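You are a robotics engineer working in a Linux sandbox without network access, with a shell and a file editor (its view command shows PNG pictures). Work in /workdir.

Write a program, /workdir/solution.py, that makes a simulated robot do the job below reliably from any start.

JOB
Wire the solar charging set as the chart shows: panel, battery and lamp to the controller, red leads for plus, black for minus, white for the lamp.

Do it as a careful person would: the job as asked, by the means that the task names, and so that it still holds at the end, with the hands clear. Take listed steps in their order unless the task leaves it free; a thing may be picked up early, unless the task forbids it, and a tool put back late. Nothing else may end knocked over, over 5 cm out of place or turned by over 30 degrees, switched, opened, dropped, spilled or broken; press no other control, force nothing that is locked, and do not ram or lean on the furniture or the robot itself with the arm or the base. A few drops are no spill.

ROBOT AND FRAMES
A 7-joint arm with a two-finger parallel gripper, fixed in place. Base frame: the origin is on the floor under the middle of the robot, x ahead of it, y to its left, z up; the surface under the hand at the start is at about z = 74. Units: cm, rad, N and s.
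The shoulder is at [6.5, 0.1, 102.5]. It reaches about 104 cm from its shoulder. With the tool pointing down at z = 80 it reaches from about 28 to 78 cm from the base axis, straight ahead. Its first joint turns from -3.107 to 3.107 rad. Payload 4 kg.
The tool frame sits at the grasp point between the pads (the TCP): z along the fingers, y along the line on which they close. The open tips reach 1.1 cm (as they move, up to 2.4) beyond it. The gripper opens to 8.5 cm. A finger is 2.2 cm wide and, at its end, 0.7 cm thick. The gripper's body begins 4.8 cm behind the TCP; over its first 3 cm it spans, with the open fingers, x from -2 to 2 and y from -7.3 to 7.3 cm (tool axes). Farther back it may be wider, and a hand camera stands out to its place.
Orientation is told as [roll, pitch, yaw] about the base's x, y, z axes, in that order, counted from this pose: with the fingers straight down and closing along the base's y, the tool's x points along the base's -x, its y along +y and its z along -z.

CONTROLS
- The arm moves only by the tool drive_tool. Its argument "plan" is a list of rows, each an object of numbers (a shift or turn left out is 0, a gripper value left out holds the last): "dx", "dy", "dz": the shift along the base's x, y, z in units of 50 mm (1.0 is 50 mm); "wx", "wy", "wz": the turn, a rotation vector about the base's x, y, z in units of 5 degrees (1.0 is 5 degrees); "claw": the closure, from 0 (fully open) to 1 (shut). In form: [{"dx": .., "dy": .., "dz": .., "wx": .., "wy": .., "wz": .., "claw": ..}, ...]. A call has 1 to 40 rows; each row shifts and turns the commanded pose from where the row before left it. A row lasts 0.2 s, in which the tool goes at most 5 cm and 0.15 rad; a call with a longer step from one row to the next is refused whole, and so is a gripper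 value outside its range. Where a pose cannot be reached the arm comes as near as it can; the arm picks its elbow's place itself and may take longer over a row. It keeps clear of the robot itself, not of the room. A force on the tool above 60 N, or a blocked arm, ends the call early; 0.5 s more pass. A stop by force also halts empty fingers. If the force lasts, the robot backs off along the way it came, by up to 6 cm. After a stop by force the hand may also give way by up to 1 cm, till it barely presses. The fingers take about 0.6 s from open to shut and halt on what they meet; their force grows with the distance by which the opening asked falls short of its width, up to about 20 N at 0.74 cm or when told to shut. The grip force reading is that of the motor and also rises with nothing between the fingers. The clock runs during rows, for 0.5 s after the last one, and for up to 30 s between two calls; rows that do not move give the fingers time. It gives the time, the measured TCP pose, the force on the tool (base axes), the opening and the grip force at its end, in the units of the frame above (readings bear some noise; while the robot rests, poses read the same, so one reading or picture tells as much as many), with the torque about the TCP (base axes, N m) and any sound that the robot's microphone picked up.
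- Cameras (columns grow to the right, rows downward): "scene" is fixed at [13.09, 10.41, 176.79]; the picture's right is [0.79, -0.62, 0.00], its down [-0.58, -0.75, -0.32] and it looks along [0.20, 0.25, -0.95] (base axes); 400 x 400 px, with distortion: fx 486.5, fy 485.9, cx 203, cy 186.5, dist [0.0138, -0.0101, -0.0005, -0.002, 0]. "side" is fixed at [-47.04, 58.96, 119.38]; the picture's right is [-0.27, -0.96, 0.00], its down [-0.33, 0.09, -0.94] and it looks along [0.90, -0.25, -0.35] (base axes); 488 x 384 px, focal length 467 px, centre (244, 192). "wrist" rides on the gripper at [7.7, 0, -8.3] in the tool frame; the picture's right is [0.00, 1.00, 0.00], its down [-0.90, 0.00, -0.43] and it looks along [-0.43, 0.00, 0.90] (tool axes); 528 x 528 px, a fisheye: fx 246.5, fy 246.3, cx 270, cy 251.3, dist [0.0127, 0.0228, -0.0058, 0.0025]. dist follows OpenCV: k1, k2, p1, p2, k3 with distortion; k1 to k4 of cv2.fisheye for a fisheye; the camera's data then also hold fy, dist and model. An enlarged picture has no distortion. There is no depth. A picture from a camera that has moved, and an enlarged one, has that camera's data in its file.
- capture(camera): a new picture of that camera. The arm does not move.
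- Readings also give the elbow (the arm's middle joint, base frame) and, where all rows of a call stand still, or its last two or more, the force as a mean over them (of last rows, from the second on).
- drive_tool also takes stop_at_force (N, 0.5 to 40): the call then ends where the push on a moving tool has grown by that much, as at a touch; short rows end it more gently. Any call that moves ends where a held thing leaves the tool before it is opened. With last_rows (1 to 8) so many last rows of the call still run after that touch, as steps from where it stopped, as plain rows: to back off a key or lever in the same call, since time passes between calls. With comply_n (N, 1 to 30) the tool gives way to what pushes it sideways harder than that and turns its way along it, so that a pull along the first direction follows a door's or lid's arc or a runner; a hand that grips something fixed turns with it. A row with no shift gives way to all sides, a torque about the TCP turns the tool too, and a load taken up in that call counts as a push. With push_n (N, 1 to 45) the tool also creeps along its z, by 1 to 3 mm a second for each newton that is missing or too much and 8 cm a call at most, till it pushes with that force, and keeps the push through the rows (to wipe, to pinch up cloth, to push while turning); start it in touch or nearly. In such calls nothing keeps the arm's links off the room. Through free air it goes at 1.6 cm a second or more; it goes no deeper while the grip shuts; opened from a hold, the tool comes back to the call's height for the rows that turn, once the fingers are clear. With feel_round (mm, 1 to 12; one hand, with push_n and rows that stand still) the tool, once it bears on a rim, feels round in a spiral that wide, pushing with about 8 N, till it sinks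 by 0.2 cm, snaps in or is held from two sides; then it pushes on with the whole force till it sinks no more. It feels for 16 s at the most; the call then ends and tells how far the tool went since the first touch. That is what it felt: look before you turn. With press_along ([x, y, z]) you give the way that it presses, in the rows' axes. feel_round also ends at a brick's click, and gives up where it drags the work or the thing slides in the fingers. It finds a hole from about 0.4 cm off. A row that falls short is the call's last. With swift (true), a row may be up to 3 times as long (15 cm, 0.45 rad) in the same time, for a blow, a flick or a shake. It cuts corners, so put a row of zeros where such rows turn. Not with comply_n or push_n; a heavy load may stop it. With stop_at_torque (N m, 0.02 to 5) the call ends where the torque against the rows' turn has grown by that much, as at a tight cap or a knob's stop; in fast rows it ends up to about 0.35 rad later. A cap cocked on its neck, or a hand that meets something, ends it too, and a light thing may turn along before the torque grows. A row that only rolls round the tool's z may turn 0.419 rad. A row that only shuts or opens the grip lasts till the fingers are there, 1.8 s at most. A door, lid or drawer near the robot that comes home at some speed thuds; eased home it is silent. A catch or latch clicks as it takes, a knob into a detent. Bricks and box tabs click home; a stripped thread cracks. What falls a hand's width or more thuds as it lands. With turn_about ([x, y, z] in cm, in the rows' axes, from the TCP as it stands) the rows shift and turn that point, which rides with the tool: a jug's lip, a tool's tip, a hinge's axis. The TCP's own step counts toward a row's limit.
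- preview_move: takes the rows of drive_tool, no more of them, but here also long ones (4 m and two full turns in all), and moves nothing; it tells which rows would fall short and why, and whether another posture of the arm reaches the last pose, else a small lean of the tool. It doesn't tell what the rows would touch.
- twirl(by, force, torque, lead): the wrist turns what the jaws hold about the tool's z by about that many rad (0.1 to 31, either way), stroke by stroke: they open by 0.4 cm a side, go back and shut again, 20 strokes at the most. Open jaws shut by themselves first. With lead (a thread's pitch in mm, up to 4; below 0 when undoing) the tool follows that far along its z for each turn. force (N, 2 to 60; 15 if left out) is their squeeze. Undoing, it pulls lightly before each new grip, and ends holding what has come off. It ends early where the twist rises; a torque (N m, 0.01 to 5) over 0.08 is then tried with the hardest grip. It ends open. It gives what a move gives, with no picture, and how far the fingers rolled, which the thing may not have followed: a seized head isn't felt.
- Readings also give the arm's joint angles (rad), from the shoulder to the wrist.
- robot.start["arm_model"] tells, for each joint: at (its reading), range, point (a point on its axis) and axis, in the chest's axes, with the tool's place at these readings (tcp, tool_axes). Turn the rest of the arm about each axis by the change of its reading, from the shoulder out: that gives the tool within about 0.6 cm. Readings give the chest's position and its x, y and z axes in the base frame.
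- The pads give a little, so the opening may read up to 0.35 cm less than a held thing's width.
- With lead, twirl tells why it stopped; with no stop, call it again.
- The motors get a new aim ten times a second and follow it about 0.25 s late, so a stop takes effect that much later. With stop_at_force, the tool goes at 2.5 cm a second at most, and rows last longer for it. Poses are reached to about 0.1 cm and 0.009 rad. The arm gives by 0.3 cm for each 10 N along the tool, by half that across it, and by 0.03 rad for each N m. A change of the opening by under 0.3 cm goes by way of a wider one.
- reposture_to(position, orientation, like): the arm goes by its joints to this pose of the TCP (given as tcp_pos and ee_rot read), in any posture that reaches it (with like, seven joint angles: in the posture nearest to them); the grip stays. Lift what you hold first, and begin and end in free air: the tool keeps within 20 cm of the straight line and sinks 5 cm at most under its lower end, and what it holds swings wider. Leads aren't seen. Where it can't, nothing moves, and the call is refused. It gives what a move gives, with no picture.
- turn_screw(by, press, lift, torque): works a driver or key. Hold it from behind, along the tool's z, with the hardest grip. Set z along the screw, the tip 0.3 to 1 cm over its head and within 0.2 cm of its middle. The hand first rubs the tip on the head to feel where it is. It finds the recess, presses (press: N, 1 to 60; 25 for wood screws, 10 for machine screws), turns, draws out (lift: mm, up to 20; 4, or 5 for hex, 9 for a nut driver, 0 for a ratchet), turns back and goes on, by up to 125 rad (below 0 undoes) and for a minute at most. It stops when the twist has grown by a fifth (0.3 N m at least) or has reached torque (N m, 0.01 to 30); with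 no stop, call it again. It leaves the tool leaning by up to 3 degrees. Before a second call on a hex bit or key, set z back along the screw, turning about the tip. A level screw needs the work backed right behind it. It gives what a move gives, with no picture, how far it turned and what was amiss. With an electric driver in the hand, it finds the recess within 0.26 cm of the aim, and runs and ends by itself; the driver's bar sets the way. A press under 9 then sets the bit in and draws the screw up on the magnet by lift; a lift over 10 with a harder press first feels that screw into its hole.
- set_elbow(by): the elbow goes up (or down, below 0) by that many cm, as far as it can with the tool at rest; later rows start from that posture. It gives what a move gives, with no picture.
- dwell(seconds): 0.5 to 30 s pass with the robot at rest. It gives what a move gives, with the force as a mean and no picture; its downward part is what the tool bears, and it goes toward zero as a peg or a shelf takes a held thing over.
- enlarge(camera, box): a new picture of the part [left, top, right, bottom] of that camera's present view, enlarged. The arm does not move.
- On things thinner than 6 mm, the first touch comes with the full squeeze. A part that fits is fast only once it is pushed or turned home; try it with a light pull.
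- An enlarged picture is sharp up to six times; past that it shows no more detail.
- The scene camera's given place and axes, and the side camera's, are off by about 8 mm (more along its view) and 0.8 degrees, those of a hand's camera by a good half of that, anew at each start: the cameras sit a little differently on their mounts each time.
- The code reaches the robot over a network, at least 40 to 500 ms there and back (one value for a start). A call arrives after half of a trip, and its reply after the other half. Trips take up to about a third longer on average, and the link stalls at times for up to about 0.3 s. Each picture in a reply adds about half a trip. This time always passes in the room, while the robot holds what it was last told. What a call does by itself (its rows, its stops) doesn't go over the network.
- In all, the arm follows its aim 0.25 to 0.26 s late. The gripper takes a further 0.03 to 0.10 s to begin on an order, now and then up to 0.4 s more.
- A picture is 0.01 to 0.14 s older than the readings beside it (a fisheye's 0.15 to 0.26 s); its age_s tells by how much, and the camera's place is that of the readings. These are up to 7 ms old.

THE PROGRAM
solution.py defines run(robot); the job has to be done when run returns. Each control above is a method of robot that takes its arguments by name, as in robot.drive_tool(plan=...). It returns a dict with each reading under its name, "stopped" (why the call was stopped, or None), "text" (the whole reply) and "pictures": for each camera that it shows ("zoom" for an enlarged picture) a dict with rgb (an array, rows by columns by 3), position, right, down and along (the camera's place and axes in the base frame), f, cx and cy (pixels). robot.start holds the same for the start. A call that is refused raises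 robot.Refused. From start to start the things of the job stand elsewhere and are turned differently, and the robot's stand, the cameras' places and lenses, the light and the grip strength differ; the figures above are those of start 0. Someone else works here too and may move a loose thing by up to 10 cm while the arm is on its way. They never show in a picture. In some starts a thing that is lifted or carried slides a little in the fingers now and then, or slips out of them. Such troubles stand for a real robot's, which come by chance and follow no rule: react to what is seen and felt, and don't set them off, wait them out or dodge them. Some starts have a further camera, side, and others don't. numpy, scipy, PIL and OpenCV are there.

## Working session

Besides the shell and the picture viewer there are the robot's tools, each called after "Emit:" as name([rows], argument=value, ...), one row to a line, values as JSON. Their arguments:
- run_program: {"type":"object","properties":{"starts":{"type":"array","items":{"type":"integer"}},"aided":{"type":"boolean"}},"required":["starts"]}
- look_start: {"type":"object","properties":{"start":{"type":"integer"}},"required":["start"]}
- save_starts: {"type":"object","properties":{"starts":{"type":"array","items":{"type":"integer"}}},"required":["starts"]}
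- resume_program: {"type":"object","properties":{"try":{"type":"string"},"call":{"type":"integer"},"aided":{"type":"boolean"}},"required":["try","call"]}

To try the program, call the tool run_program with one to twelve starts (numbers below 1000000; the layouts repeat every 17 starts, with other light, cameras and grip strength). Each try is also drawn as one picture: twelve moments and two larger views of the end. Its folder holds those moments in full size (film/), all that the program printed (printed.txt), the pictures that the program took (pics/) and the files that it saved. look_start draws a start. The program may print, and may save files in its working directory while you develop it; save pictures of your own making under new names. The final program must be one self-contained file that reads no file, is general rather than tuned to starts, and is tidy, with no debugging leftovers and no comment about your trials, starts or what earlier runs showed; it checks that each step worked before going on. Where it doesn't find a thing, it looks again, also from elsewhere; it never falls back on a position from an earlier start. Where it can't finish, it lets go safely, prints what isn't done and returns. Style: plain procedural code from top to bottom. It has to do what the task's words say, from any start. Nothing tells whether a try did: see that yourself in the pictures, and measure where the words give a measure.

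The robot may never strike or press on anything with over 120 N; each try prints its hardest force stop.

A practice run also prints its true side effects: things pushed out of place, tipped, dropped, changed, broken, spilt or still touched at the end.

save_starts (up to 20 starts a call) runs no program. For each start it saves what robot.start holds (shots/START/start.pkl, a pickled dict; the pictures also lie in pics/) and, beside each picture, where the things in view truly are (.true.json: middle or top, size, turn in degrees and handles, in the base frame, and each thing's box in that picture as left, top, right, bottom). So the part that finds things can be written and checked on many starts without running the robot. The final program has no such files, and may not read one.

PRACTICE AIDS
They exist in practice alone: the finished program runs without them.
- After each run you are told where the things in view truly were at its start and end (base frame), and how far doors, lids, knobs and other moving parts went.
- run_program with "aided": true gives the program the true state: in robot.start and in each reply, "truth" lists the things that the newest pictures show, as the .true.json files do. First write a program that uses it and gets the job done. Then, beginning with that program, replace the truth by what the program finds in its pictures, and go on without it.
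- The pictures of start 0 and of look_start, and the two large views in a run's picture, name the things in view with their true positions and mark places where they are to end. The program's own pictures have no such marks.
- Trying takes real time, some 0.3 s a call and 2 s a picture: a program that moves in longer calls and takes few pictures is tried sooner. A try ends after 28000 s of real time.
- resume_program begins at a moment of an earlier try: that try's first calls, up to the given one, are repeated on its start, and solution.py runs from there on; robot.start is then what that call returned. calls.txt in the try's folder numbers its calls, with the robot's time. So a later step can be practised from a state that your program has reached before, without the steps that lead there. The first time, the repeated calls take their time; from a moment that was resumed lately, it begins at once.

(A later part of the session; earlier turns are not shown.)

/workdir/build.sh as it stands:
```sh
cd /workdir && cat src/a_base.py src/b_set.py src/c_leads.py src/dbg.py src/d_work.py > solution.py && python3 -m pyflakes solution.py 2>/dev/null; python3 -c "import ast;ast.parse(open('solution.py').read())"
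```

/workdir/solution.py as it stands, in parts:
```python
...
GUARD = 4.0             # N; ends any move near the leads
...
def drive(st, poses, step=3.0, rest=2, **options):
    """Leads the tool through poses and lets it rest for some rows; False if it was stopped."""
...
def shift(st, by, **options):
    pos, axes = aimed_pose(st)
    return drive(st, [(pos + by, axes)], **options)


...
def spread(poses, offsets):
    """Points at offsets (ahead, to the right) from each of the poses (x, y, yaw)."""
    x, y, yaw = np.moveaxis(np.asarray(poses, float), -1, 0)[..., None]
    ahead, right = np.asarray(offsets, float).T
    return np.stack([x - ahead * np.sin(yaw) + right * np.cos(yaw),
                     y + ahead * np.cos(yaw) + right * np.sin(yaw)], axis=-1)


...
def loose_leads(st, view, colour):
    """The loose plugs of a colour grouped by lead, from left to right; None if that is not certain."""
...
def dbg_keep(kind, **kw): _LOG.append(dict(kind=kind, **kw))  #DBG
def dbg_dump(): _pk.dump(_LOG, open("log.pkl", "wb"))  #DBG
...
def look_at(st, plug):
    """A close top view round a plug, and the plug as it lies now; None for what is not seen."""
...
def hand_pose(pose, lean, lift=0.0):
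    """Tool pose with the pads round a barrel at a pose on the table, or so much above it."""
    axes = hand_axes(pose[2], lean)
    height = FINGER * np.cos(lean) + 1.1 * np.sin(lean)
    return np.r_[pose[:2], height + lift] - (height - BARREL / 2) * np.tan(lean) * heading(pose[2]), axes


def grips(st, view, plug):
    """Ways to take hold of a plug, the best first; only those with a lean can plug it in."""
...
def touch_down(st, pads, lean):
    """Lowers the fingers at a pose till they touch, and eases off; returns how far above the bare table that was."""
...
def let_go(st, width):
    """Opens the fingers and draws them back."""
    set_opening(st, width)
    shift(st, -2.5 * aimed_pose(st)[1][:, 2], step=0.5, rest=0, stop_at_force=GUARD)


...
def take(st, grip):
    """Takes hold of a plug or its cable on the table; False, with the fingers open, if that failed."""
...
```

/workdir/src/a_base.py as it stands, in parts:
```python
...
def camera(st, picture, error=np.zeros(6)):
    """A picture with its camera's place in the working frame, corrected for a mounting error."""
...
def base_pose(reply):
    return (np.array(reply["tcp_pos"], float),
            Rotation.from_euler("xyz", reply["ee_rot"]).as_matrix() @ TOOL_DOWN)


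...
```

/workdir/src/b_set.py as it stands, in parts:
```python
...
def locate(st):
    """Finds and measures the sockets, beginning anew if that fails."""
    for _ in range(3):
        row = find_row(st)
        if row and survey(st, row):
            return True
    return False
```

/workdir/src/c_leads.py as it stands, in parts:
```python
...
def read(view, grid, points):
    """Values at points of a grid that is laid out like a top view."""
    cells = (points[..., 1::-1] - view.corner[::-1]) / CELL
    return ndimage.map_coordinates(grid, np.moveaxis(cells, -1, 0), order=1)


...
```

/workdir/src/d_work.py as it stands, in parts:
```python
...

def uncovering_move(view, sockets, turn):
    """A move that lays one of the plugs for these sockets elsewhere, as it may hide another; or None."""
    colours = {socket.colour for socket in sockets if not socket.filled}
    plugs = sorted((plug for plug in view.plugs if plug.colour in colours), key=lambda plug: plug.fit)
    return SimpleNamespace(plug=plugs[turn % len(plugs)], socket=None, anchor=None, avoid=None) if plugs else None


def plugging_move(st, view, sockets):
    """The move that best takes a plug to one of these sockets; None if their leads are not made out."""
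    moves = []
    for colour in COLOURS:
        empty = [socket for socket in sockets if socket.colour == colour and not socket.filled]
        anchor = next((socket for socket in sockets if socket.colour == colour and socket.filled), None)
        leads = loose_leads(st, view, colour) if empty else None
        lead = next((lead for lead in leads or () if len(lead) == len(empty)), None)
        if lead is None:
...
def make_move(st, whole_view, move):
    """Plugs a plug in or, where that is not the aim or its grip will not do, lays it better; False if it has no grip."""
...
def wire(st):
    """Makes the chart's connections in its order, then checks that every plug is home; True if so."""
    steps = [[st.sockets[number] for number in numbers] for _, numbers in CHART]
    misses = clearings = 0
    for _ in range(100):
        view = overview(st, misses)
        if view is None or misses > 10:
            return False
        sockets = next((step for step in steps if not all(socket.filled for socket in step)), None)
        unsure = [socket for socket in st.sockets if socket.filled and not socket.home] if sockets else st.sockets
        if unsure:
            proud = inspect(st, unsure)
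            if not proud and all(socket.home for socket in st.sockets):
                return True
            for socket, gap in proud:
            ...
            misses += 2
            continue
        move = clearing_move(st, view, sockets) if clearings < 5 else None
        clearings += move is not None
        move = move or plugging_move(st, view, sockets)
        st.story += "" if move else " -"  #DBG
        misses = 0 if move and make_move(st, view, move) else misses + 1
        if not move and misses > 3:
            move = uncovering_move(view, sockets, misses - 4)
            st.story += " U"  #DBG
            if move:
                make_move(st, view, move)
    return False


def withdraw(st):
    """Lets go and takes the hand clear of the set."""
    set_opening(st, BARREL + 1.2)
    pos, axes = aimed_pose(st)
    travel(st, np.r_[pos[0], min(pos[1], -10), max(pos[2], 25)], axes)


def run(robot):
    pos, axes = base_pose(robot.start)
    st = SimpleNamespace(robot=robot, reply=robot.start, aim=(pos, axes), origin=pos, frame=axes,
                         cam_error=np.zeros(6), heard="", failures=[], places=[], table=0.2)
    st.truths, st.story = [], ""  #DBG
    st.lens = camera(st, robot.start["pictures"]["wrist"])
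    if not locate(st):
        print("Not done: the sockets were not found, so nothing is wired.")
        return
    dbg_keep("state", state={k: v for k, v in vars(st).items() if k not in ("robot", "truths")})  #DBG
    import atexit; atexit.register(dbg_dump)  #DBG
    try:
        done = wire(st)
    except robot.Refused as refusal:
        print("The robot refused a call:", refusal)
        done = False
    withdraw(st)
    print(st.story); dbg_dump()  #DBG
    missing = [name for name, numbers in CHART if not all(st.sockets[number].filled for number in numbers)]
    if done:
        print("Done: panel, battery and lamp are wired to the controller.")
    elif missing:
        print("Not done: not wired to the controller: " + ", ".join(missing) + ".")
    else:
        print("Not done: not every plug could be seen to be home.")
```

Emit:
run_program(starts=[147,178,204,205,207,210,213,216,219,214])

```text
start 147: the program ran to its end; ended at 1060 s after 335 calls; force stops 0; side effects: none; picture: runs/025_start147/film.png
truly, at the start (base frame, cm): red patch lead middle [4.9, 51.5, 74.3]; red lead plug middle [12.1, 59.3, 74.6], turned -61.0 degrees; red lead plug middle [15.4, 53.3, 74.6], turned -61.0 degrees; black patch lead middle [15.6, 46.9, 74.3]; black lead plug middle [23.8, 53.8, 74.6], turned -68.0 degrees; black lead plug middle [26.3, 47.5, 74.6], turned -68.0 degrees; white patch lead middle [27.0, 30.1, 74.3]; white lead plug middle [29.7, 41.6, 74.6], turned -30.0 degrees; white lead plug middle [35.6, 38.2, 74.6], turned -30.0 degrees; black patch lead middle [35.4, 26.9, 74.3]; black lead plug middle [40.8, 36.2, 74.6], turned -49.0 degrees; black lead plug middle [45.2, 31.0, 74.6], turned -49.0 degrees; red patch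 lead middle [40.9, 11.6, 74.3]; red lead plug middle [41.4, 22.3, 74.6], turned -21.0 degrees; red lead plug middle [47.8, 19.9, 74.6], turned -21.0 degrees
truly, at the end (base frame, cm): red patch lead middle [18.9, 52.1, 76.5]; red lead plug middle [20.3, 63.8, 78.2], turned -45.0 degrees; red lead plug middle [28.8, 55.4, 78.2], turned -45.0 degrees; black patch lead middle [20.2, 50.3, 76.2]; black lead plug middle [22.8, 61.3, 78.2], turned -45.0 degrees; black lead plug middle [31.3, 52.8, 78.2], turned -45.0 degrees; white patch lead middle [40.0, 29.5, 76.1]; white lead plug middle [39.5, 44.1, 78.1], turned -45.0 degrees; white lead plug middle [54.7, 29.0, 78.2], turned -46.0 degrees; black patch lead middle [36.1, 35.1, 76.2]; black lead plug middle [36.8, 47.3, 78.2], turned -45.0 degrees; black lead plug middle [48.3, 35.8, 78.2], turned -45.0 degrees; red patch lead middle [33.3, 37.9, 76.3]; red lead plug middle [34.3, 49.8, 78.2], turned -45.0 degrees; red lead plug middle [45.7, 38.4, 78.2], turned -45.0 degrees
 STACK-red-1.3 b-16 b-4 r-19 - r~c r-7f wp wp b20 b4 r0 r17 w8 w30
Done: panel, battery and lamp are wired to the controller.

start 178: the program ran to its end; ended at 1271 s after 394 calls; force stops 0; side effects: none; picture: runs/025_start178/film.png
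truly, at the start (base frame, cm): red patch lead middle [36.4, 19.7, 74.3]; red lead plug middle [46.5, 23.2, 74.6], turned -89.0 degrees; red lead plug middle [46.6, 16.4, 74.6], turned -89.0 degrees; black patch lead middle [41.3, 4.1, 74.3]; black lead plug middle [49.4, 11.1, 74.6], turned -68.0 degrees; black lead plug middle [52.0, 4.8, 74.6], turned -68.0 degrees; white patch lead middle [33.5, -10.4, 74.2]; white lead plug middle [43.1, -3.8, 74.6], turned -70.0 degrees; white lead plug middle [45.5, -10.2, 74.6], turned -70.0 degrees; black patch lead middle [31.3, -21.4, 74.3]; black lead plug middle [38.3, -13.3, 74.6], turned -60.0 degrees; black lead plug middle [41.8, -19.1, 74.6], turned -59.0 degrees; red patch lead middle [41.0, -21.9, 74.3]; red lead plug middle [50.1, -15.4, 74.6], turned -99.0 degrees; red lead plug middle [49.1, -22.1, 74.6], turned -99.0 degrees; link block middle [44.5, 35.1, 75.9], turned -90.0 degrees
truly, at the end (base frame, cm): red patch lead middle [44.8, 14.9, 76.4]; red lead plug middle [54.5, 20.8, 78.2], turned -90.0 degrees; red lead plug middle [54.5, 8.8, 78.2], turned -90.0 degrees; black patch lead middle [44.8, 11.1, 76.2]; black lead plug middle [54.5, 17.2, 78.2], turned -90.0 degrees; black lead plug middle [54.5, 5.2, 78.2], turned -90.0 degrees; white patch lead middle [44.2, -17.1, 76.1]; white lead plug middle [54.2, -6.8, 78.2], turned -90.0 degrees; white lead plug middle [54.2, -28.2, 78.2], turned -90.0 degrees; black patch lead middle [45.3, -10.8, 76.2]; black lead plug middle [54.5, -2.6, 78.2], turned -90.0 degrees; black lead plug middle [54.5, -18.8, 78.2], turned -90.0 degrees; red patch lead middle [46.6, -9.5, 76.3]; red lead plug middle [54.5, 1.0, 78.2], turned -90.0 degrees; red lead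 plug middle [54.5, -15.2, 78.2], turned -90.0 degrees; wiring chart middle [76.4, -10.2, 87.3], turned -91.0 degrees
 STACK-white-1.3 b-5 r-21 r-9 b-17 wps wp wp r-1 r~c r15 b19f b~c b3 w~ w7 w28
Done: panel, battery and lamp are wired to the controller.

start 204: the program ran to its end; ended at 950 s after 317 calls; force stops 0; side effects: none; picture: runs/025_start204/film.png
truly, at the start (base frame, cm): red patch lead middle [11.8, 46.9, 74.3]; red lead plug middle [17.9, 55.7, 74.6], turned -53.0 degrees; red lead plug middle [21.9, 50.3, 74.6], turned -53.0 degrees; black patch lead middle [25.7, 33.3, 74.3]; black lead plug middle [32.2, 41.8, 74.6], turned -56.0 degrees; black lead plug middle [36.0, 36.2, 74.6], turned -56.0 degrees; white patch lead middle [28.9, 28.8, 74.3]; white lead plug middle [34.6, 39.2, 74.6], turned -45.0 degrees; white lead plug middle [39.3, 34.4, 74.6], turned -45.0 degrees; black patch lead middle [39.5, 19.4, 74.4]; black lead plug middle [42.0, 29.7, 74.6], turned -31.0 degrees; black lead plug middle [47.7, 26.3, 74.6], turned -35.0 degrees; red patch lead middle [46.3, 16.9, 74.3]; red lead plug middle [53.8, 24.6, 74.6], turned -62.0 degrees; red lead plug middle [56.8, 18.5, 74.6], turned -63.0 degrees; red lamp block middle [-2.5, 54.2, 76.3], turned -45.0 degrees
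truly, at the end (base frame, cm): red patch lead middle [21.1, 49.4, 76.2]; red lead plug middle [23.8, 60.3, 78.2], turned -45.0 degrees; red lead plug middle [32.3, 51.8, 78.2], turned -46.0 degrees; black patch lead middle [23.6, 46.9, 76.3]; black lead plug middle [26.4, 57.8, 78.2], turned -45.0 degrees; black lead plug middle [34.8, 49.3, 78.2], turned -45.0 degrees; white patch lead middle [43.4, 26.4, 76.9]; white lead plug middle [58.2, 25.4, 78.1], turned -46.0 degrees; white lead plug middle [43.1, 40.6, 78.2], turned 135.0 degrees; black patch lead middle [39.6, 31.5, 76.2]; black lead plug middle [40.4, 43.8, 78.2], turned -45.0 degrees; black lead plug middle [51.8, 32.3, 78.2], turned -45.0 degrees; red patch lead middle [36.8, 34.3, 76.3]; red lead plug middle [37.8, 46.3, 78.2], turned -45.0 degrees; red lead plug middle [49.3, 34.9, 78.2], turned -45.0 degrees
 STACK-white-1.3 r-19 r-7 b-15 b-3 wpc wp b21 b4 r1 r17 w30 w9
Done: panel, battery and lamp are wired to the controller.

start 205: the program ran to its end; ended at 1007 s after 329 calls; force stops 0; side effects: none; picture: runs/025_start205/film.png
truly, at the start (base frame, cm): red patch lead middle [19.4, 51.9, 74.3]; red lead plug middle [24.0, 61.5, 74.6], turned -44.0 degrees; red lead plug middle [28.9, 56.8, 74.6], turned -44.0 degrees; black patch lead middle [36.3, 39.2, 74.3]; black lead plug middle [36.4, 49.9, 74.6], turned -19.0 degrees; black lead plug middle [42.8, 47.7, 74.6], turned -19.0 degrees; white patch lead middle [42.5, 30.5, 74.3]; white lead plug middle [45.1, 42.1, 74.6], turned -29.0 degrees; white lead plug middle [51.0, 38.8, 74.6], turned -29.0 degrees; black patch lead middle [48.6, 22.4, 74.3]; black lead plug middle [53.3, 32.0, 74.6], turned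 -45.0 degrees; black lead plug middle [58.1, 27.3, 74.6], turned -45.0 degrees; red patch lead middle [53.2, 12.0, 74.3]; red lead plug middle [59.1, 20.8, 74.6], turned -52.0 degrees; red lead plug middle [63.3, 15.4, 74.6], turned -52.0 degrees
truly, at the end (base frame, cm): red patch lead middle [31.9, 52.7, 76.3]; red lead plug middle [34.4, 63.8, 78.2], turned -45.0 degrees; red lead plug middle [42.9, 55.4, 78.2], turned -45.0 degrees; black patch lead middle [34.5, 50.2, 76.2]; black lead plug middle [37.0, 61.3, 78.2], turned -45.0 degrees; black lead plug middle [45.5, 52.8, 78.2], turned -45.0 degrees; white patch lead middle [54.1, 29.6, 76.0]; white lead plug middle [53.7, 44.1, 78.2], turned -45.0 degrees; white lead plug middle [68.8, 29.0, 78.2], turned -45.0 degrees; black patch lead middle [50.3, 34.9, 76.2]; black lead plug middle [51.0, 47.3, 78.2], turned -45.0 degrees; black lead plug middle [62.4, 35.8, 78.2], turned -45.0 degrees; red patch lead middle [47.3, 37.9, 76.3]; red lead plug middle [48.4, 49.8, 78.2], turned -45.0 degrees; red lead plug middle [59.9, 38.4, 78.2], turned -45.0 degrees; wiring chart middle [63.3, 64.6, 87.3], turned -46.0 degrees
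 STACK-black-1.3 b~c b-4 b-16 r-7 r-19 wp wp b20 b4 r0 r17 w8 w30f
Done: panel, battery and lamp are wired to the controller.

start 207: the program ran to its end; ended at 1071 s after 355 calls; force stops 0; side effects: none; picture: runs/025_start207/film.png
truly, at the start (base frame, cm): red patch lead middle [20.3, 37.9, 74.3]; red lead plug middle [27.6, 45.8, 74.6], turned -61.0 degrees; red lead plug middle [30.9, 39.8, 74.6], turned -61.0 degrees; black patch lead middle [37.2, 26.6, 74.3]; black lead plug middle [37.1, 37.2, 74.6], turned -18.0 degrees; black lead plug middle [43.6, 35.1, 74.6], turned -18.0 degrees; white patch lead middle [39.8, 14.4, 74.3]; white lead plug middle [42.6, 25.9, 74.6], turned -31.0 degrees; white lead plug middle [48.5, 22.4, 74.6], turned -31.0 degrees; black patch lead middle [54.4, 5.8, 74.3]; black lead plug middle [52.2, 16.3, 74.6], turned -7.0 degrees; black lead plug middle [58.9, 15.5, 74.6], turned -7.0 degrees; red patch lead middle [51.7, -1.0, 74.4]; red lead plug middle [55.5, 8.8, 74.6], turned -37.0 degrees; red lead plug middle [60.8, 4.7, 74.6], turned -40.0 degrees; resistor block middle [12.7, 48.2, 76.0], turned 135.0 degrees
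truly, at the end (base frame, cm): red patch lead middle [31.8, 38.7, 76.2]; red lead plug middle [34.4, 49.7, 78.2], turned -45.0 degrees; red lead plug middle [42.9, 41.2, 78.2], turned -45.0 degrees; black patch lead middle [34.3, 36.1, 76.4]; black lead plug middle [37.0, 47.2, 78.2], turned -45.0 degrees; black lead plug middle [45.5, 38.7, 78.2], turned -45.0 degrees; white patch lead middle [54.2, 15.5, 76.2]; white lead plug middle [53.7, 30.0, 78.2], turned -45.0 degrees; white lead plug middle [68.8, 14.8, 78.3], turned -46.0 degrees; black patch lead middle [50.1, 21.0, 76.2]; black lead plug middle [51.0, 33.2, 78.2], turned -45.0 degrees; black lead plug middle [62.4, 21.7, 78.2], turned -45.0 degrees; red patch lead middle [47.4, 23.7, 76.3]; red lead plug middle [48.4, 35.7, 78.2], turned -45.0 degrees; red lead plug middle [59.9, 24.3, 78.2], turned -45.0 degrees; wiring chart middle [72.5, 45.7, 87.3], turned -39.0 degrees
 STACK-white-1.3 b-4 r-20 r-8 b~c b-16f wpc wp b4 r0 r16 b20 w8! w8 w29
Done: panel, battery and lamp are wired to the controller.

start 210: the program ran to its end; ended at 981 s after 303 calls; force stops 0; side effects: none; picture: runs/025_start210/film.png
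truly, at the start (base frame, cm): red patch lead middle [35.1, 14.4, 74.3]; red lead plug middle [45.6, 16.5, 74.6], turned -97.0 degrees; red lead plug middle [44.8, 9.7, 74.6], turned -97.0 degrees; black patch lead middle [40.1, 3.7, 74.3]; black lead plug middle [50.3, 0.4, 74.6], turned -127.0 degrees; black lead plug middle [46.2, -5.1, 74.6], turned -127.0 degrees; white patch lead middle [32.7, -19.5, 74.3]; white lead plug middle [39.2, -9.6, 74.6], turned -50.0 degrees; white lead plug middle [43.6, -14.8, 74.6], turned -50.0 degrees; black patch lead middle [39.1, -29.7, 74.3]; black lead plug middle [47.1, -22.5, 74.6], turned -66.0 degrees; black lead plug middle [49.8, -28.8, 74.6], turned -66.0 degrees; red patch lead middle [33.6, -40.4, 74.3]; red lead plug middle [42.6, -34.6, 74.6], turned -75.0 degrees; red lead plug middle [44.3, -41.2, 74.6], turned -75.0 degrees
truly, at the end (base frame, cm): red patch lead middle [44.8, 4.6, 76.3]; red lead plug middle [54.5, 10.8, 78.2], turned -90.0 degrees; red lead plug middle [54.5, -1.2, 78.2], turned -90.0 degrees; black patch lead middle [44.8, 1.3, 76.2]; black lead plug middle [54.5, 7.2, 78.2], turned -90.0 degrees; black lead plug middle [54.5, -4.8, 78.2], turned -90.0 degrees; white patch lead middle [44.2, -27.4, 76.1]; white lead plug middle [54.2, -16.8, 78.2], turned -90.0 degrees; white lead plug middle [54.2, -38.2, 78.2], turned -90.0 degrees; black patch lead middle [45.3, -20.7, 76.2]; black lead plug middle [54.5, -12.6, 78.2], turned -90.0 degrees; black lead plug middle [54.5, -28.8, 78.2], turned -90.0 degrees; red patch lead middle [45.3, -16.7, 76.3]; red lead plug middle [54.5, -9.0, 78.2], turned -90.0 degrees; red lead plug middle [54.5, -25.2, 78.2], turned -90.0 degrees;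 wiring chart middle [77.4, -18.0, 87.3], turned -94.0 degrees
 STACK-white-1.3 b-16 b-4 r-8 r-20 wpc wp b20 b3 r0 r16 w8 w29
Done: panel, battery and lamp are wired to the controller.

start 213: the program ran to its end; ended at 1114 s after 367 calls; force stops 0; side effects: none; picture: runs/025_start213/film.png
truly, at the start (base frame, cm): red patch lead middle [14.6, 45.7, 74.3]; red lead plug middle [19.1, 55.5, 74.6], turned -43.0 degrees; red lead plug middle [24.0, 50.8, 74.6], turned -43.0 degrees; black patch lead middle [23.8, 37.8, 74.3]; black lead plug middle [27.6, 47.8, 74.6], turned -39.0 degrees; black lead plug middle [32.8, 43.5, 74.6], turned -39.0 degrees; white patch lead middle [36.7, 31.2, 74.5]; white lead plug middle [41.1, 42.0, 74.6], turned -40.0 degrees; white lead plug middle [46.3, 37.6, 74.6], turned -40.0 degrees; black patch lead middle [29.7, 26.5, 74.3]; black lead plug middle [36.0, 35.1, 74.6], turned -55.0 degrees; black lead plug middle [39.9, 29.6, 74.6], turned -55.0 degrees; red patch lead middle [42.4, 21.6, 74.3]; red lead plug middle [48.2, 30.6, 74.6], turned -51.0 degrees; red lead plug middle [52.4, 25.3, 74.6], turned -51.0 degrees
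truly, at the end (base frame, cm): red patch lead middle [24.5, 53.0, 76.4]; red lead plug middle [27.4, 63.8, 78.2], turned -45.0 degrees; red lead plug middle [35.8, 55.4, 78.2], turned -45.0 degrees; black patch lead middle [27.4, 50.2, 76.2]; black lead plug middle [29.9, 61.3, 78.2], turned -45.0 degrees; black lead plug middle [38.4, 52.8, 78.2], turned -45.0 degrees; white patch lead middle [47.5, 29.2, 76.1]; white lead plug middle [46.6, 44.1, 78.3], turned -45.0 degrees; white lead plug middle [61.8, 29.0, 78.1], turned -46.0 degrees; black patch lead middle [43.0, 35.1, 76.1]; black lead plug middle [43.9, 47.3, 78.2], turned -45.0 degrees; black lead plug middle [55.3, 35.8, 78.2], turned -45.0 degrees; red patch lead middle [40.7, 37.5, 76.3]; red lead plug middle [41.4, 49.9, 78.2], turned -45.0 degrees; red lead plug middle [52.8, 38.4, 78.2], turned -45.0 degrees
 STACK-white-3.1 b-4 r-20 r-8f b~ b-16 wpch wp b3! b3 b20 r~c r16 r0f w29 w8
Done: panel, battery and lamp are wired to the controller.

start 216: the program ran to its end; ended at 1325 s after 444 calls; force stops 0; side effects: none; picture: runs/025_start216/film.png
truly, at the start (base frame, cm): red patch lead middle [20.9, 42.7, 74.4]; red lead plug middle [24.1, 52.8, 74.6], turned -38.0 degrees; red lead plug middle [29.7, 48.8, 74.6], turned -38.0 degrees; black patch lead middle [24.3, 43.8, 74.3]; black lead plug middle [29.4, 53.2, 74.6], turned -46.0 degrees; black lead plug middle [34.0, 48.2, 74.6], turned -46.0 degrees; white patch lead middle [39.0, 24.8, 74.3]; white lead plug middle [39.6, 36.6, 74.6], turned -19.0 degrees; white lead plug middle [46.0, 34.3, 74.6], turned -18.0 degrees; black patch lead middle [43.5, 14.3, 74.3]; black lead plug middle [41.7,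 25.6, 74.6], turned -1.0 degrees; black lead plug middle [48.3, 22.9, 74.6], turned -8.0 degrees; red patch lead middle [46.3, 18.7, 74.7]; red lead plug middle [53.6, 22.5, 74.7], turned 135.0 degrees; red lead plug middle [57.2, 19.0, 74.6], turned 84.0 degrees; red lamp block middle [4.5, 54.2, 76.3], turned -45.0 degrees
truly, at the end (base frame, cm): red patch lead middle [28.0, 49.5, 76.3]; red lead plug middle [30.9, 60.3, 78.2], turned -45.0 degrees; red lead plug middle [39.4, 51.8, 78.2], turned -45.0 degrees; black patch lead middle [31.1, 46.6, 76.2]; black lead plug middle [33.4, 57.8, 78.2], turned -45.0 degrees; black lead plug middle [41.9, 49.3, 78.2], turned -45.0 degrees; white patch lead middle [50.9, 25.7, 75.9]; white lead plug middle [50.1, 40.5, 78.1], turned -45.0 degrees; white lead plug middle [65.3, 25.4, 78.1], turned -45.0 degrees; black patch lead middle [47.2, 31.2, 76.1]; black lead plug middle [47.4, 43.8, 78.2], turned -45.0 degrees; black lead plug middle [58.9, 32.3, 78.2], turned -45.0 degrees; red patch lead middle [45.7, 35.1, 76.6]; red lead plug middle [44.9, 46.3, 78.2], turned 135.0 degrees; red lead plug middle [56.3, 34.9, 78.2], turned 135.0 degrees; wiring chart middle [70.7, 52.4, 87.3], turned -43.0 degrees
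 STACK-black-1.3 r-20 b~c b-5 r-8 b~chs b~chs b~c b-17 wp wp b19 b~h b3 r~h r0 r16 w29 w7
Done: panel, battery and lamp are wired to the controller.

start 219: the program ran to its end; ended at 1403 s after 465 calls; force stops 0; side effects: none; picture: runs/025_start219/film.png
truly, at the start (base frame, cm): red patch lead middle [17.5, 42.7, 74.3]; red lead plug middle [23.0, 51.9, 74.6], turned -50.0 degrees; red lead plug middle [27.4, 46.7, 74.6], turned -50.0 degrees; black patch lead middle [25.9, 33.9, 74.3]; black lead plug middle [29.9, 43.8, 74.6], turned -41.0 degrees; black lead plug middle [35.1, 39.4, 74.6], turned -41.0 degrees; white patch lead middle [40.7, 23.2, 74.3]; white lead plug middle [47.0, 33.2, 74.6], turned -49.0 degrees; white lead plug middle [51.5, 28.0, 74.6], turned -49.0 degrees; black patch lead middle [30.7, 18.1, 74.4]; black lead plug middle [33.9, 28.4, 74.6], turned -36.0 degrees; black lead plug middle [39.4, 24.4, 74.6], turned -37.0 degrees; red patch lead middle [45.0, 4.4, 74.3]; red lead plug middle [47.6, 14.7, 74.6], turned -33.0 degrees; red lead plug middle [53.3, 11.1, 74.6], turned -33.0 degrees; wiring chart middle [59.4, 60.1, 87.3], turned -42.0 degrees
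truly, at the end (base frame, cm): red patch lead middle [24.8, 45.8, 76.2]; red lead plug middle [27.4, 56.8, 78.2], turned -45.0 degrees; red lead plug middle [35.8, 48.3, 78.2], turned -45.0 degrees; black patch lead middle [27.6, 42.9, 76.3]; black lead plug middle [29.9, 54.2, 78.2], turned -45.0 degrees; black lead plug middle [38.4, 45.7, 78.2], turned -45.0 degrees; white patch lead middle [47.6, 23.1, 77.2]; white lead plug middle [61.8, 21.9, 78.3], turned -46.0 degrees; white lead plug middle [46.6, 37.0, 78.1], turned -45.0 degrees; black patch lead middle [42.9, 28.3, 76.1]; black lead plug middle [43.9, 40.2, 78.2], turned -45.0 degrees; black lead plug middle [55.3, 28.8, 78.2], turned -45.0 degrees; red patch lead middle [40.1, 31.1, 76.4]; red lead plug middle [41.4, 42.8, 78.2], turned -45.0 degrees; red lead plug middle [52.8, 31.3, 78.2], turned -45.0 degrees; wiring chart middle [59.4, 60.1, 87.3], turned -42.0 degrees
 STACK-white-1.3 r-20 b-4 b~c r-8 - b~c b-16 b4 wpc b~fh wphu b20 r~ r0 r16! r16 w~c w8 w~ w29
Done: panel, battery and lamp are wired to the controller.

start 214: the program ran to its end; ended at 1079 s after 352 calls; force stops 0; side effects: none; picture: runs/025_start214/film.png
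truly, at the start (base frame, cm): red patch lead middle [16.1, 43.1, 74.3]; red lead plug middle [21.3, 52.4, 74.6], turned -48.0 degrees; red lead plug middle [25.9, 47.4, 74.6], turned -48.0 degrees; black patch lead middle [31.1, 38.4, 74.3]; black lead plug middle [35.2, 48.3, 74.6], turned -41.0 degrees; black lead plug middle [40.3, 43.8, 74.6], turned -41.0 degrees; white patch lead middle [34.8, 23.9, 74.3]; white lead plug middle [35.1, 35.7, 74.6], turned -18.0 degrees; white lead plug middle [41.6, 33.6, 74.6], turned -18.0 degrees; black patch lead middle [51.0, 20.0, 74.3]; black lead plug middle [52.1, 30.7, 74.6], turned -24.0 degrees; black lead plug middle [58.4, 27.8, 74.6], turned -25.0 degrees; red patch lead middle [52.0, 11.8, 74.4]; red lead plug middle [57.7, 20.6, 74.6], turned -51.0 degrees; red lead plug middle [62.2, 15.5, 74.6], turned -53.0 degrees; red lamp block middle [4.5, 54.2, 76.3], turned -45.0 degrees
truly, at the end (base frame, cm): red patch lead middle [28.2, 49.4, 76.2]; red lead plug middle [30.9, 60.3, 78.2], turned -45.0 degrees; red lead plug middle [39.4, 51.8, 78.2], turned -45.0 degrees; black patch lead middle [30.9, 46.6, 76.3]; black lead plug middle [33.4, 57.8, 78.2], turned -45.0 degrees; black lead plug middle [41.9, 49.3, 78.2], turned -45.0 degrees; white patch lead middle [51.7, 26.9, 77.0]; white lead plug middle [65.3, 25.4, 78.2], turned -45.0 degrees; white lead plug middle [50.2, 40.6, 78.2], turned -45.0 degrees; black patch lead middle [46.7, 31.5, 76.2]; black lead plug middle [47.4, 43.8, 78.2], turned -45.0 degrees; black lead plug middle [58.9, 32.3, 78.2], turned -45.0 degrees; red patch lead middle [43.9, 34.3, 76.4]; red lead plug middle [44.9, 46.3, 78.2], turned -45.0 degrees; red lead plug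 middle [56.3, 34.9, 78.2], turned -45.0 degrees; wiring chart middle [65.4, 57.8, 87.3], turned -37.0 degrees
 STACK-white-1.2 b-4 b-16 r-20 r~h r-8 wph b20 b4 r0 r16 w29 w~c w~ w8
Done: panel, battery and lamp are wired to the controller.
```

```bash
cd /workdir; cat > src/z_stack2.py <<'EOF'


_wire, _overview = wire, overview
CHART = CHART[2:]
def clearing_move(*a): return None
def overview(st, misses):
    return None if st.sockets[6].home and st.sockets[9].home else _overview(st, misses)
def wire(st):
    view = overview(st, 0)
    a, b = loose_leads(st, view, "white")[0]
    v, b = look_at(st, b)
    v, a = look_at(st, a)
    g = grips(st, v, a)[0]
    if take(st, g):
        pads = np.r_[spread(b.pose, [(-g.behind - 0.3, 0.0)])[0], b.pose[2]]
        shift(st, 3 * Z, step=0.5)
        drive(st, [hand_pose(pads, g.lean, 3.0)], step=0.5, stop_at_force=GUARD)
        h = touch_down(st, pads, g.lean)
        let_go(st, g.width)
        st.story += " STACK-%.1f" % h
    return _wire(st)
EOF
sh build.sh; cat src/z_stack2.py >> solution.py
```

```text
(no output)
```

Emit:
run_program(starts=[147,204,205,207,210,214])

```text
start 147: the program ran to its end; ended at 275 s after 96 calls; force stops 0; side effects: none; picture: runs/026_start147/film.png
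truly, at the start (base frame, cm): red patch lead middle [4.9, 51.5, 74.3]; red lead plug middle [12.1, 59.3, 74.6], turned -61.0 degrees; red lead plug middle [15.4, 53.3, 74.6], turned -61.0 degrees; black patch lead middle [15.6, 46.9, 74.3]; black lead plug middle [23.8, 53.8, 74.6], turned -68.0 degrees; black lead plug middle [26.3, 47.5, 74.6], turned -68.0 degrees; white patch lead middle [27.0, 30.1, 74.3]; white lead plug middle [29.7, 41.6, 74.6], turned -30.0 degrees; white lead plug middle [35.6, 38.2, 74.6], turned -30.0 degrees; black patch lead middle [35.4, 26.9, 74.3]; black lead plug middle [40.8, 36.2, 74.6], turned -49.0 degrees; black lead plug middle [45.2, 31.0, 74.6], turned -49.0 degrees; red patch lead middle [40.9, 11.6, 74.3]; red lead plug middle [41.4, 22.3, 74.6], turned -21.0 degrees; red lead plug middle [47.8, 19.9, 74.6], turned -21.0 degrees
truly, at the end (base frame, cm): red patch lead middle [4.9, 51.5, 74.3]; red lead plug middle [12.1, 59.3, 74.6], turned -61.0 degrees; red lead plug middle [15.4, 53.3, 74.6], turned -61.0 degrees; black patch lead middle [15.6, 46.9, 74.3]; black lead plug middle [23.8, 53.8, 74.6], turned -68.0 degrees; black lead plug middle [26.3, 47.5, 74.6], turned -68.0 degrees; white patch lead middle [40.2, 29.4, 76.2]; white lead plug middle [39.6, 44.1, 78.2], turned -45.0 degrees; white lead plug middle [54.7, 29.0, 78.2], turned -45.0 degrees; black patch lead middle [38.3, 25.9, 74.3]; black lead plug middle [40.9, 36.5, 74.6], turned -35.0 degrees; black lead plug middle [46.5, 32.5, 74.6], turned -30.0 degrees; red patch lead middle [40.9, 11.6, 74.3]; red lead plug middle [41.4, 22.3, 74.6], turned -21.0 degrees; red lead plug middle [47.8, 19.9, 74.6], turned -21.0 degrees; wiring chart middle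 [48.7, 69.4, 87.3], turned -53.0 degrees
 STACK-1.3 w30 w8
Not done: not every plug could be seen to be home.

start 204: the program ran to its end; ended at 399 s after 135 calls; force stops 0; side effects: none; picture: runs/026_start204/film.png
truly, at the start (base frame, cm): red patch lead middle [11.8, 46.9, 74.3]; red lead plug middle [17.9, 55.7, 74.6], turned -53.0 degrees; red lead plug middle [21.9, 50.3, 74.6], turned -53.0 degrees; black patch lead middle [25.7, 33.3, 74.3]; black lead plug middle [32.2, 41.8, 74.6], turned -56.0 degrees; black lead plug middle [36.0, 36.2, 74.6], turned -56.0 degrees; white patch lead middle [28.9, 28.8, 74.3]; white lead plug middle [34.6, 39.2, 74.6], turned -45.0 degrees; white lead plug middle [39.3, 34.4, 74.6], turned -45.0 degrees; black patch lead middle [39.5, 19.4, 74.4]; black lead plug middle [42.0, 29.7, 74.6], turned -31.0 degrees; black lead plug middle [47.7, 26.3, 74.6], turned -35.0 degrees; red patch lead middle [46.3, 16.9, 74.3]; red lead plug middle [53.8, 24.6, 74.6], turned -62.0 degrees; red lead plug middle [56.8, 18.5, 74.6], turned -63.0 degrees; red lamp block middle [-2.5, 54.2, 76.3], turned -45.0 degrees
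truly, at the end (base frame, cm): red patch lead middle [11.8, 46.9, 74.3]; red lead plug middle [17.9, 55.7, 74.6], turned -53.0 degrees; red lead plug middle [21.9, 50.3, 74.6], turned -53.0 degrees; black patch lead middle [26.5, 25.2, 74.3]; black lead plug middle [30.8, 37.6, 74.6], turned -27.0 degrees; black lead plug middle [37.4, 24.9, 74.6], turned -62.0 degrees; white patch lead middle [44.7, 26.9, 77.1]; white lead plug middle [58.2, 25.4, 78.2], turned -45.0 degrees; white lead plug middle [43.1, 40.6, 78.2], turned -45.0 degrees; black patch lead middle [39.3, 19.6, 74.4]; black lead plug middle [42.0, 29.7, 74.6], turned -29.0 degrees; black lead plug middle [47.7, 26.3, 74.6], turned -37.0 degrees; red patch lead middle [46.2, 16.9, 74.3]; red lead plug middle [53.8, 24.6, 74.6], turned -62.0 degrees; red lead plug middle [56.8, 18.5, 74.6], turned -63.0 degrees; wiring chart middle [48.2, 66.0, 87.3], turned -48.0 degrees
 STACK-1.3 w~c w~c w30 w9
Not done: not every plug could be seen to be home.

start 205: the program ran to its end; ended at 318 s after 116 calls; force stops 0; side effects: none; picture: runs/026_start205/film.png
truly, at the start (base frame, cm): red patch lead middle [19.4, 51.9, 74.3]; red lead plug middle [24.0, 61.5, 74.6], turned -44.0 degrees; red lead plug middle [28.9, 56.8, 74.6], turned -44.0 degrees; black patch lead middle [36.3, 39.2, 74.3]; black lead plug middle [36.4, 49.9, 74.6], turned -19.0 degrees; black lead plug middle [42.8, 47.7, 74.6], turned -19.0 degrees; white patch lead middle [42.5, 30.5, 74.3]; white lead plug middle [45.1, 42.1, 74.6], turned -29.0 degrees; white lead plug middle [51.0, 38.8, 74.6], turned -29.0 degrees; black patch lead middle [48.6, 22.4, 74.3]; black lead plug middle [53.3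, 32.0, 74.6], turned -45.0 degrees; black lead plug middle [58.1, 27.3, 74.6], turned -45.0 degrees; red patch lead middle [53.2, 12.0, 74.3]; red lead plug middle [59.1, 20.8, 74.6], turned -52.0 degrees; red lead plug middle [63.3, 15.4, 74.6], turned -52.0 degrees
truly, at the end (base frame, cm): red patch lead middle [19.4, 51.9, 74.3]; red lead plug middle [24.0, 61.5, 74.6], turned -44.0 degrees; red lead plug middle [28.9, 56.8, 74.6], turned -44.0 degrees; black patch lead middle [36.3, 39.2, 74.3]; black lead plug middle [36.4, 49.9, 74.6], turned -19.0 degrees; black lead plug middle [42.8, 47.7, 74.6], turned -19.0 degrees; white patch lead middle [54.2, 29.5, 76.1]; white lead plug middle [53.7, 44.1, 78.1], turned -45.0 degrees; white lead plug middle [68.9, 29.0, 78.2], turned -45.0 degrees; black patch lead middle [48.6, 22.4, 74.3]; black lead plug middle [53.3, 32.0, 74.6], turned -45.0 degrees; black lead plug middle [58.1, 27.3, 74.6], turned -45.0 degrees; red patch lead middle [53.2, 12.0, 74.3]; red lead plug middle [59.1, 20.8, 74.6], turned -52.0 degrees; red lead plug middle [63.3, 15.4, 74.6], turned -52.0 degrees; wiring chart middle [63.3, 64.6, 87.3], turned -46.0 degrees
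 STACK-1.3 w~c w8 w29
Not done: not every plug could be seen to be home.

start 207: the program ran to its end; ended at 566 s after 193 calls; force stops 0; side effects: none; picture: runs/026_start207/film.png
truly, at the start (base frame, cm): red patch lead middle [20.3, 37.9, 74.3]; red lead plug middle [27.6, 45.8, 74.6], turned -61.0 degrees; red lead plug middle [30.9, 39.8, 74.6], turned -61.0 degrees; black patch lead middle [37.2, 26.6, 74.3]; black lead plug middle [37.1, 37.2, 74.6], turned -18.0 degrees; black lead plug middle [43.6, 35.1, 74.6], turned -18.0 degrees; white patch lead middle [39.8, 14.4, 74.3]; white lead plug middle [42.6, 25.9, 74.6], turned -31.0 degrees; white lead plug middle [48.5, 22.4, 74.6], turned -31.0 degrees; black patch lead middle [54.4, 5.8, 74.3]; black lead plug middle [52.2, 16.3, 74.6], turned -7.0 degrees; black lead plug middle [58.9, 15.5, 74.6], turned -7.0 degrees; red patch lead middle [51.7, -1.0, 74.4]; red lead plug middle [55.5, 8.8, 74.6], turned -37.0 degrees; red lead plug middle [60.8, 4.7, 74.6], turned -40.0 degrees; resistor block middle [12.7, 48.2, 76.0], turned 135.0 degrees
truly, at the end (base frame, cm): red patch lead middle [20.3, 37.9, 74.3]; red lead plug middle [27.6, 45.8, 74.6], turned -61.0 degrees; red lead plug middle [30.9, 39.8, 74.6], turned -61.0 degrees; black patch lead middle [37.2, 26.5, 74.3]; black lead plug middle [37.1, 37.2, 74.6], turned -18.0 degrees; black lead plug middle [43.5, 35.0, 74.6], turned -18.0 degrees; white patch lead middle [54.1, 16.0, 76.7]; white lead plug middle [68.9, 14.8, 78.2], turned -45.0 degrees; white lead plug middle [53.7, 30.0, 78.1], turned 133.0 degrees; black patch lead middle [54.4, 5.8, 74.3]; black lead plug middle [52.2, 16.3,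 74.6], turned -6.0 degrees; black lead plug middle [58.9, 15.5, 74.6], turned -7.0 degrees; red patch lead middle [51.7, -1.0, 74.4]; red lead plug middle [55.5, 8.9, 74.6], turned -37.0 degrees; red lead plug middle [60.8, 4.7, 74.6], turned -40.0 degrees; wiring chart middle [72.5, 45.7, 87.3], turned -39.0 degrees
 STACK-1.3 - - - - U w~x - U w~x - U w~x - U w~c w29 w~ w8
Not done: not every plug could be seen to be home.

start 210: the program ran to its end; ended at 341 s after 115 calls; force stops 0; side effects: none; picture: runs/026_start210/film.png
truly, at the start (base frame, cm): red patch lead middle [35.1, 14.4, 74.3]; red lead plug middle [45.6, 16.5, 74.6], turned -97.0 degrees; red lead plug middle [44.8, 9.7, 74.6], turned -97.0 degrees; black patch lead middle [40.1, 3.7, 74.3]; black lead plug middle [50.3, 0.4, 74.6], turned -127.0 degrees; black lead plug middle [46.2, -5.1, 74.6], turned -127.0 degrees; white patch lead middle [32.7, -19.5, 74.3]; white lead plug middle [39.2, -9.6, 74.6], turned -50.0 degrees; white lead plug middle [43.6, -14.8, 74.6], turned -50.0 degrees; black patch lead middle [39.1, -29.7, 74.3]; black lead plug middle [47.1, -22.5, 74.6], turned -66.0 degrees; black lead plug middle [49.8, -28.8, 74.6], turned -66.0 degrees; red patch lead middle [33.6, -40.4, 74.3]; red lead plug middle [42.6, -34.6, 74.6], turned -75.0 degrees; red lead plug middle [44.3, -41.2, 74.6], turned -75.0 degrees
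truly, at the end (base frame, cm): red patch lead middle [35.1, 14.4, 74.3]; red lead plug middle [45.6, 16.5, 74.6], turned -97.0 degrees; red lead plug middle [44.8, 9.7, 74.6], turned -97.0 degrees; black patch lead middle [40.1, 3.7, 74.3]; black lead plug middle [50.3, 0.4, 74.6], turned -127.0 degrees; black lead plug middle [46.2, -5.1, 74.6], turned -127.0 degrees; white patch lead middle [44.2, -27.8, 76.0]; white lead plug middle [54.1, -16.8, 78.1], turned -90.0 degrees; white lead plug middle [54.2, -38.2, 78.1], turned -90.0 degrees; black patch lead middle [39.1, -29.7, 74.3]; black lead plug middle [47.1, -22.5, 74.6], turned -66.0 degrees; black lead plug middle [49.8, -28.8, 74.6], turned -66.0 degrees; red patch lead middle [33.6, -40.4, 74.3]; red lead plug middle [42.6, -34.6, 74.6], turned -75.0 degrees; red lead plug middle [44.3, -41.2, 74.6], turned -75.0 degrees; wiring chart middle [77.4, -18.0, 87.3], turned -94.0 degrees
 STACK-1.3 w~c w29 w7
Not done: not every plug could be seen to be home.

start 214: the program ran to its end; ended at 340 s after 122 calls; force stops 0; side effects: none; picture: runs/026_start214/film.png
truly, at the start (base frame, cm): red patch lead middle [16.1, 43.1, 74.3]; red lead plug middle [21.3, 52.4, 74.6], turned -48.0 degrees; red lead plug middle [25.9, 47.4, 74.6], turned -48.0 degrees; black patch lead middle [31.1, 38.4, 74.3]; black lead plug middle [35.2, 48.3, 74.6], turned -41.0 degrees; black lead plug middle [40.3, 43.8, 74.6], turned -41.0 degrees; white patch lead middle [34.8, 23.9, 74.3]; white lead plug middle [35.1, 35.7, 74.6], turned -18.0 degrees; white lead plug middle [41.6, 33.6, 74.6], turned -18.0 degrees; black patch lead middle [51.0, 20.0, 74.3]; black lead plug middle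 [52.1, 30.7, 74.6], turned -24.0 degrees; black lead plug middle [58.4, 27.8, 74.6], turned -25.0 degrees; red patch lead middle [52.0, 11.8, 74.4]; red lead plug middle [57.7, 20.6, 74.6], turned -51.0 degrees; red lead plug middle [62.2, 15.5, 74.6], turned -53.0 degrees; red lamp block middle [4.5, 54.2, 76.3], turned -45.0 degrees
truly, at the end (base frame, cm): red patch lead middle [16.1, 43.1, 74.3]; red lead plug middle [21.3, 52.4, 74.6], turned -48.0 degrees; red lead plug middle [25.9, 47.4, 74.6], turned -48.0 degrees; black patch lead middle [30.9, 38.5, 74.3]; black lead plug middle [35.2, 48.3, 74.6], turned -41.0 degrees; black lead plug middle [40.2, 43.8, 74.6], turned -44.0 degrees; white patch lead middle [51.0, 25.7, 76.0]; white lead plug middle [50.1, 40.5, 78.1], turned -45.0 degrees; white lead plug middle [65.3, 25.4, 78.1], turned -45.0 degrees; black patch lead middle [51.0, 20.0, 74.3]; black lead plug middle [52.1, 30.7, 74.6], turned -24.0 degrees; black lead plug middle [58.4, 27.8, 74.6], turned -25.0 degrees; red patch lead middle [52.0, 11.8, 74.4]; red lead plug middle [57.7, 20.6, 74.6], turned -51.0 degrees; red lead plug middle [62.2, 15.6, 74.6], turned -52.0 degrees; wiring chart middle [65.4, 57.8, 87.3], turned -37.0 degrees
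 STACK-1.3 w29 w~c w8
Not done: not every plug could be seen to be home.
```

```bash
cd /workdir; python3 - <<'EOF'
p='src/d_work.py'; s=open(p).read()
def rep(a,b):
    global s
    assert s.count(a)==1,(s.count(a),a)
    s=s.replace(a,b)
i=s.index('def uncovering_move'); j=s.index('def plugging_move')
s=s[:i]+s[j:]
rep('''def wire(st):
''','''def uncover(st, view, sockets, turn):
    """Lays one of the plugs for these sockets elsewhere, as it may hide another."""
    colours = {socket.colour for socket in sockets if not socket.filled}
    plugs = sorted((plug for plug in view.plugs if plug.colour in colours), key=lambda plug: plug.fit)
    st.story += " U"  #DBG
    if plugs:
        make_move(st, view, SimpleNamespace(plug=plugs[turn % len(plugs)], socket=None, anchor=None, avoid=None))


def wire(st):
''')
rep('''            move = uncovering_move(view, sockets, misses - 4)
            st.story += " U"  #DBG
            if move:
                make_move(st, view, move)
''','''            uncover(st, view, sockets, misses - 4)
''')
rep('misses > 10','misses > 13')
i=s.index('def run(robot):')
s=s[:i]+'''def run(robot):
    pos, axes = base_pose(robot.start)
    st = SimpleNamespace(robot=robot, reply=robot.start, aim=(pos, axes), origin=pos, frame=axes,
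                         cam_error=np.zeros(6), heard="", sockets=[], failures=[], places=[], table=0.2)
    st.truths, st.story = [], ""  #DBG
    st.lens = camera(st, robot.start["pictures"]["wrist"])
    try:
        done = locate(st) and wire(st)
    except robot.Refused as refusal:
        print("The robot refused a call:", refusal)
        done = False
    if not st.sockets:
        print("Not done: the sockets were not found, so nothing is wired.")
        return
    withdraw(st)
    print(st.story); dbg_dump()  #DBG
    missing = [name for name, numbers in CHART if not all(st.sockets[number].filled for number in numbers)]
    if done:
        print("Done: panel, battery and lamp are wired to the controller.")
    elif missing:
        print("Not done: not wired to the controller: " + ", ".join(missing) + ".")
    else:
        print("Not done: not every plug could be seen to be home.")
'''
rep('''    misses = clearings = 0
''','''    misses = clearings = 0
    dbg_keep("state", state={k: v for k, v in vars(st).items() if k not in ("robot", "truths")})  #DBG
''')
open(p,'w').write(s)
EOF
cat > final.sh <<'EOF'
cd /workdir && cat src/a_base.py src/b_set.py src/c_leads.py src/d_work.py | grep -v '#DBG$' > solution.py && python3 -c "import ast;ast.parse(open('solution.py').read())"
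EOF
sh final.sh; wc solution.py; grep -n -i "dbg\|story\|truth\|open(" solution.py; awk 'length>120{print FILENAME": "FNR": "length}' solution.py
python3 - <<'EOF'
import ast,re,builtins
src=open('/workdir/solution.py').read(); t=ast.parse(src)
top=set()
for n in t.body:
    if isinstance(n,ast.FunctionDef): top.add(n.name)
    elif isinstance(n,ast.Assign):
        for x in ast.walk(n):
            if isinstance(x,ast.Name) and isinstance(x.ctx,ast.Store): top.add(x.id)
    elif isinstance(n,(ast.Import,ast.ImportFrom)):
        for a in n.names: top.add(a.asname or a.name)
loads=[x.id for x in ast.walk(t) if isinstance(x,ast.Name) and isinstance(x.ctx,ast.Load)]
print('unused top',[n for n in top if n not in loads])
for f in t.body:
    if isinstance(f,ast.FunctionDef):
        st={x.id for x in ast.walk(f) if isinstance(x,ast.Name) and isinstance(x.ctx,ast.Store)}|{x.arg for x in ast.walk(f) if isinstance(x,ast.arg)}|{x.name for x in ast.walk(f) if isinstance(x,(ast.FunctionDef,ast.ExceptHandler)) and x is not f}
        ld={x.id for x in ast.walk(f) if isinstance(x,ast.Name) and isinstance(x.ctx,ast.Load)}
        u=st-ld-{'_'}; m=ld-st-top-set(dir(builtins)); sh=st&top
        if u or m or sh: print(f.name,'unused',u,'missing',m,'shadows',sh)
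print(re.findall(r'\n{4,}',src))
EOF
ls start0/pics runs/025_start219/pics | head -20
```

```text
 1221  7693 58805 solution.py
solution.py: 682: 121
solution.py: 1137: 121
unused top ['run']
move_joints unused {None} missing set() shadows set()
blue_patches unused set() missing set() shadows {'patch'}
find_discs unused set() missing set() shadows {'disc'}
find_row unused set() missing set() shadows {'patch'}
[]
runs/025_start219/pics:
000_scene.json
000_scene.png
000_side.json
000_side.png
000_wrist.json
000_wrist.png
018_wrist.json
018_wrist.png
020_zoom.json
020_zoom.png
023_zoom.json
023_zoom.png
025_zoom.json
025_zoom.png
028_zoom.json
028_zoom.png
030_zoom.json
030_zoom.png
033_zoom.json
```

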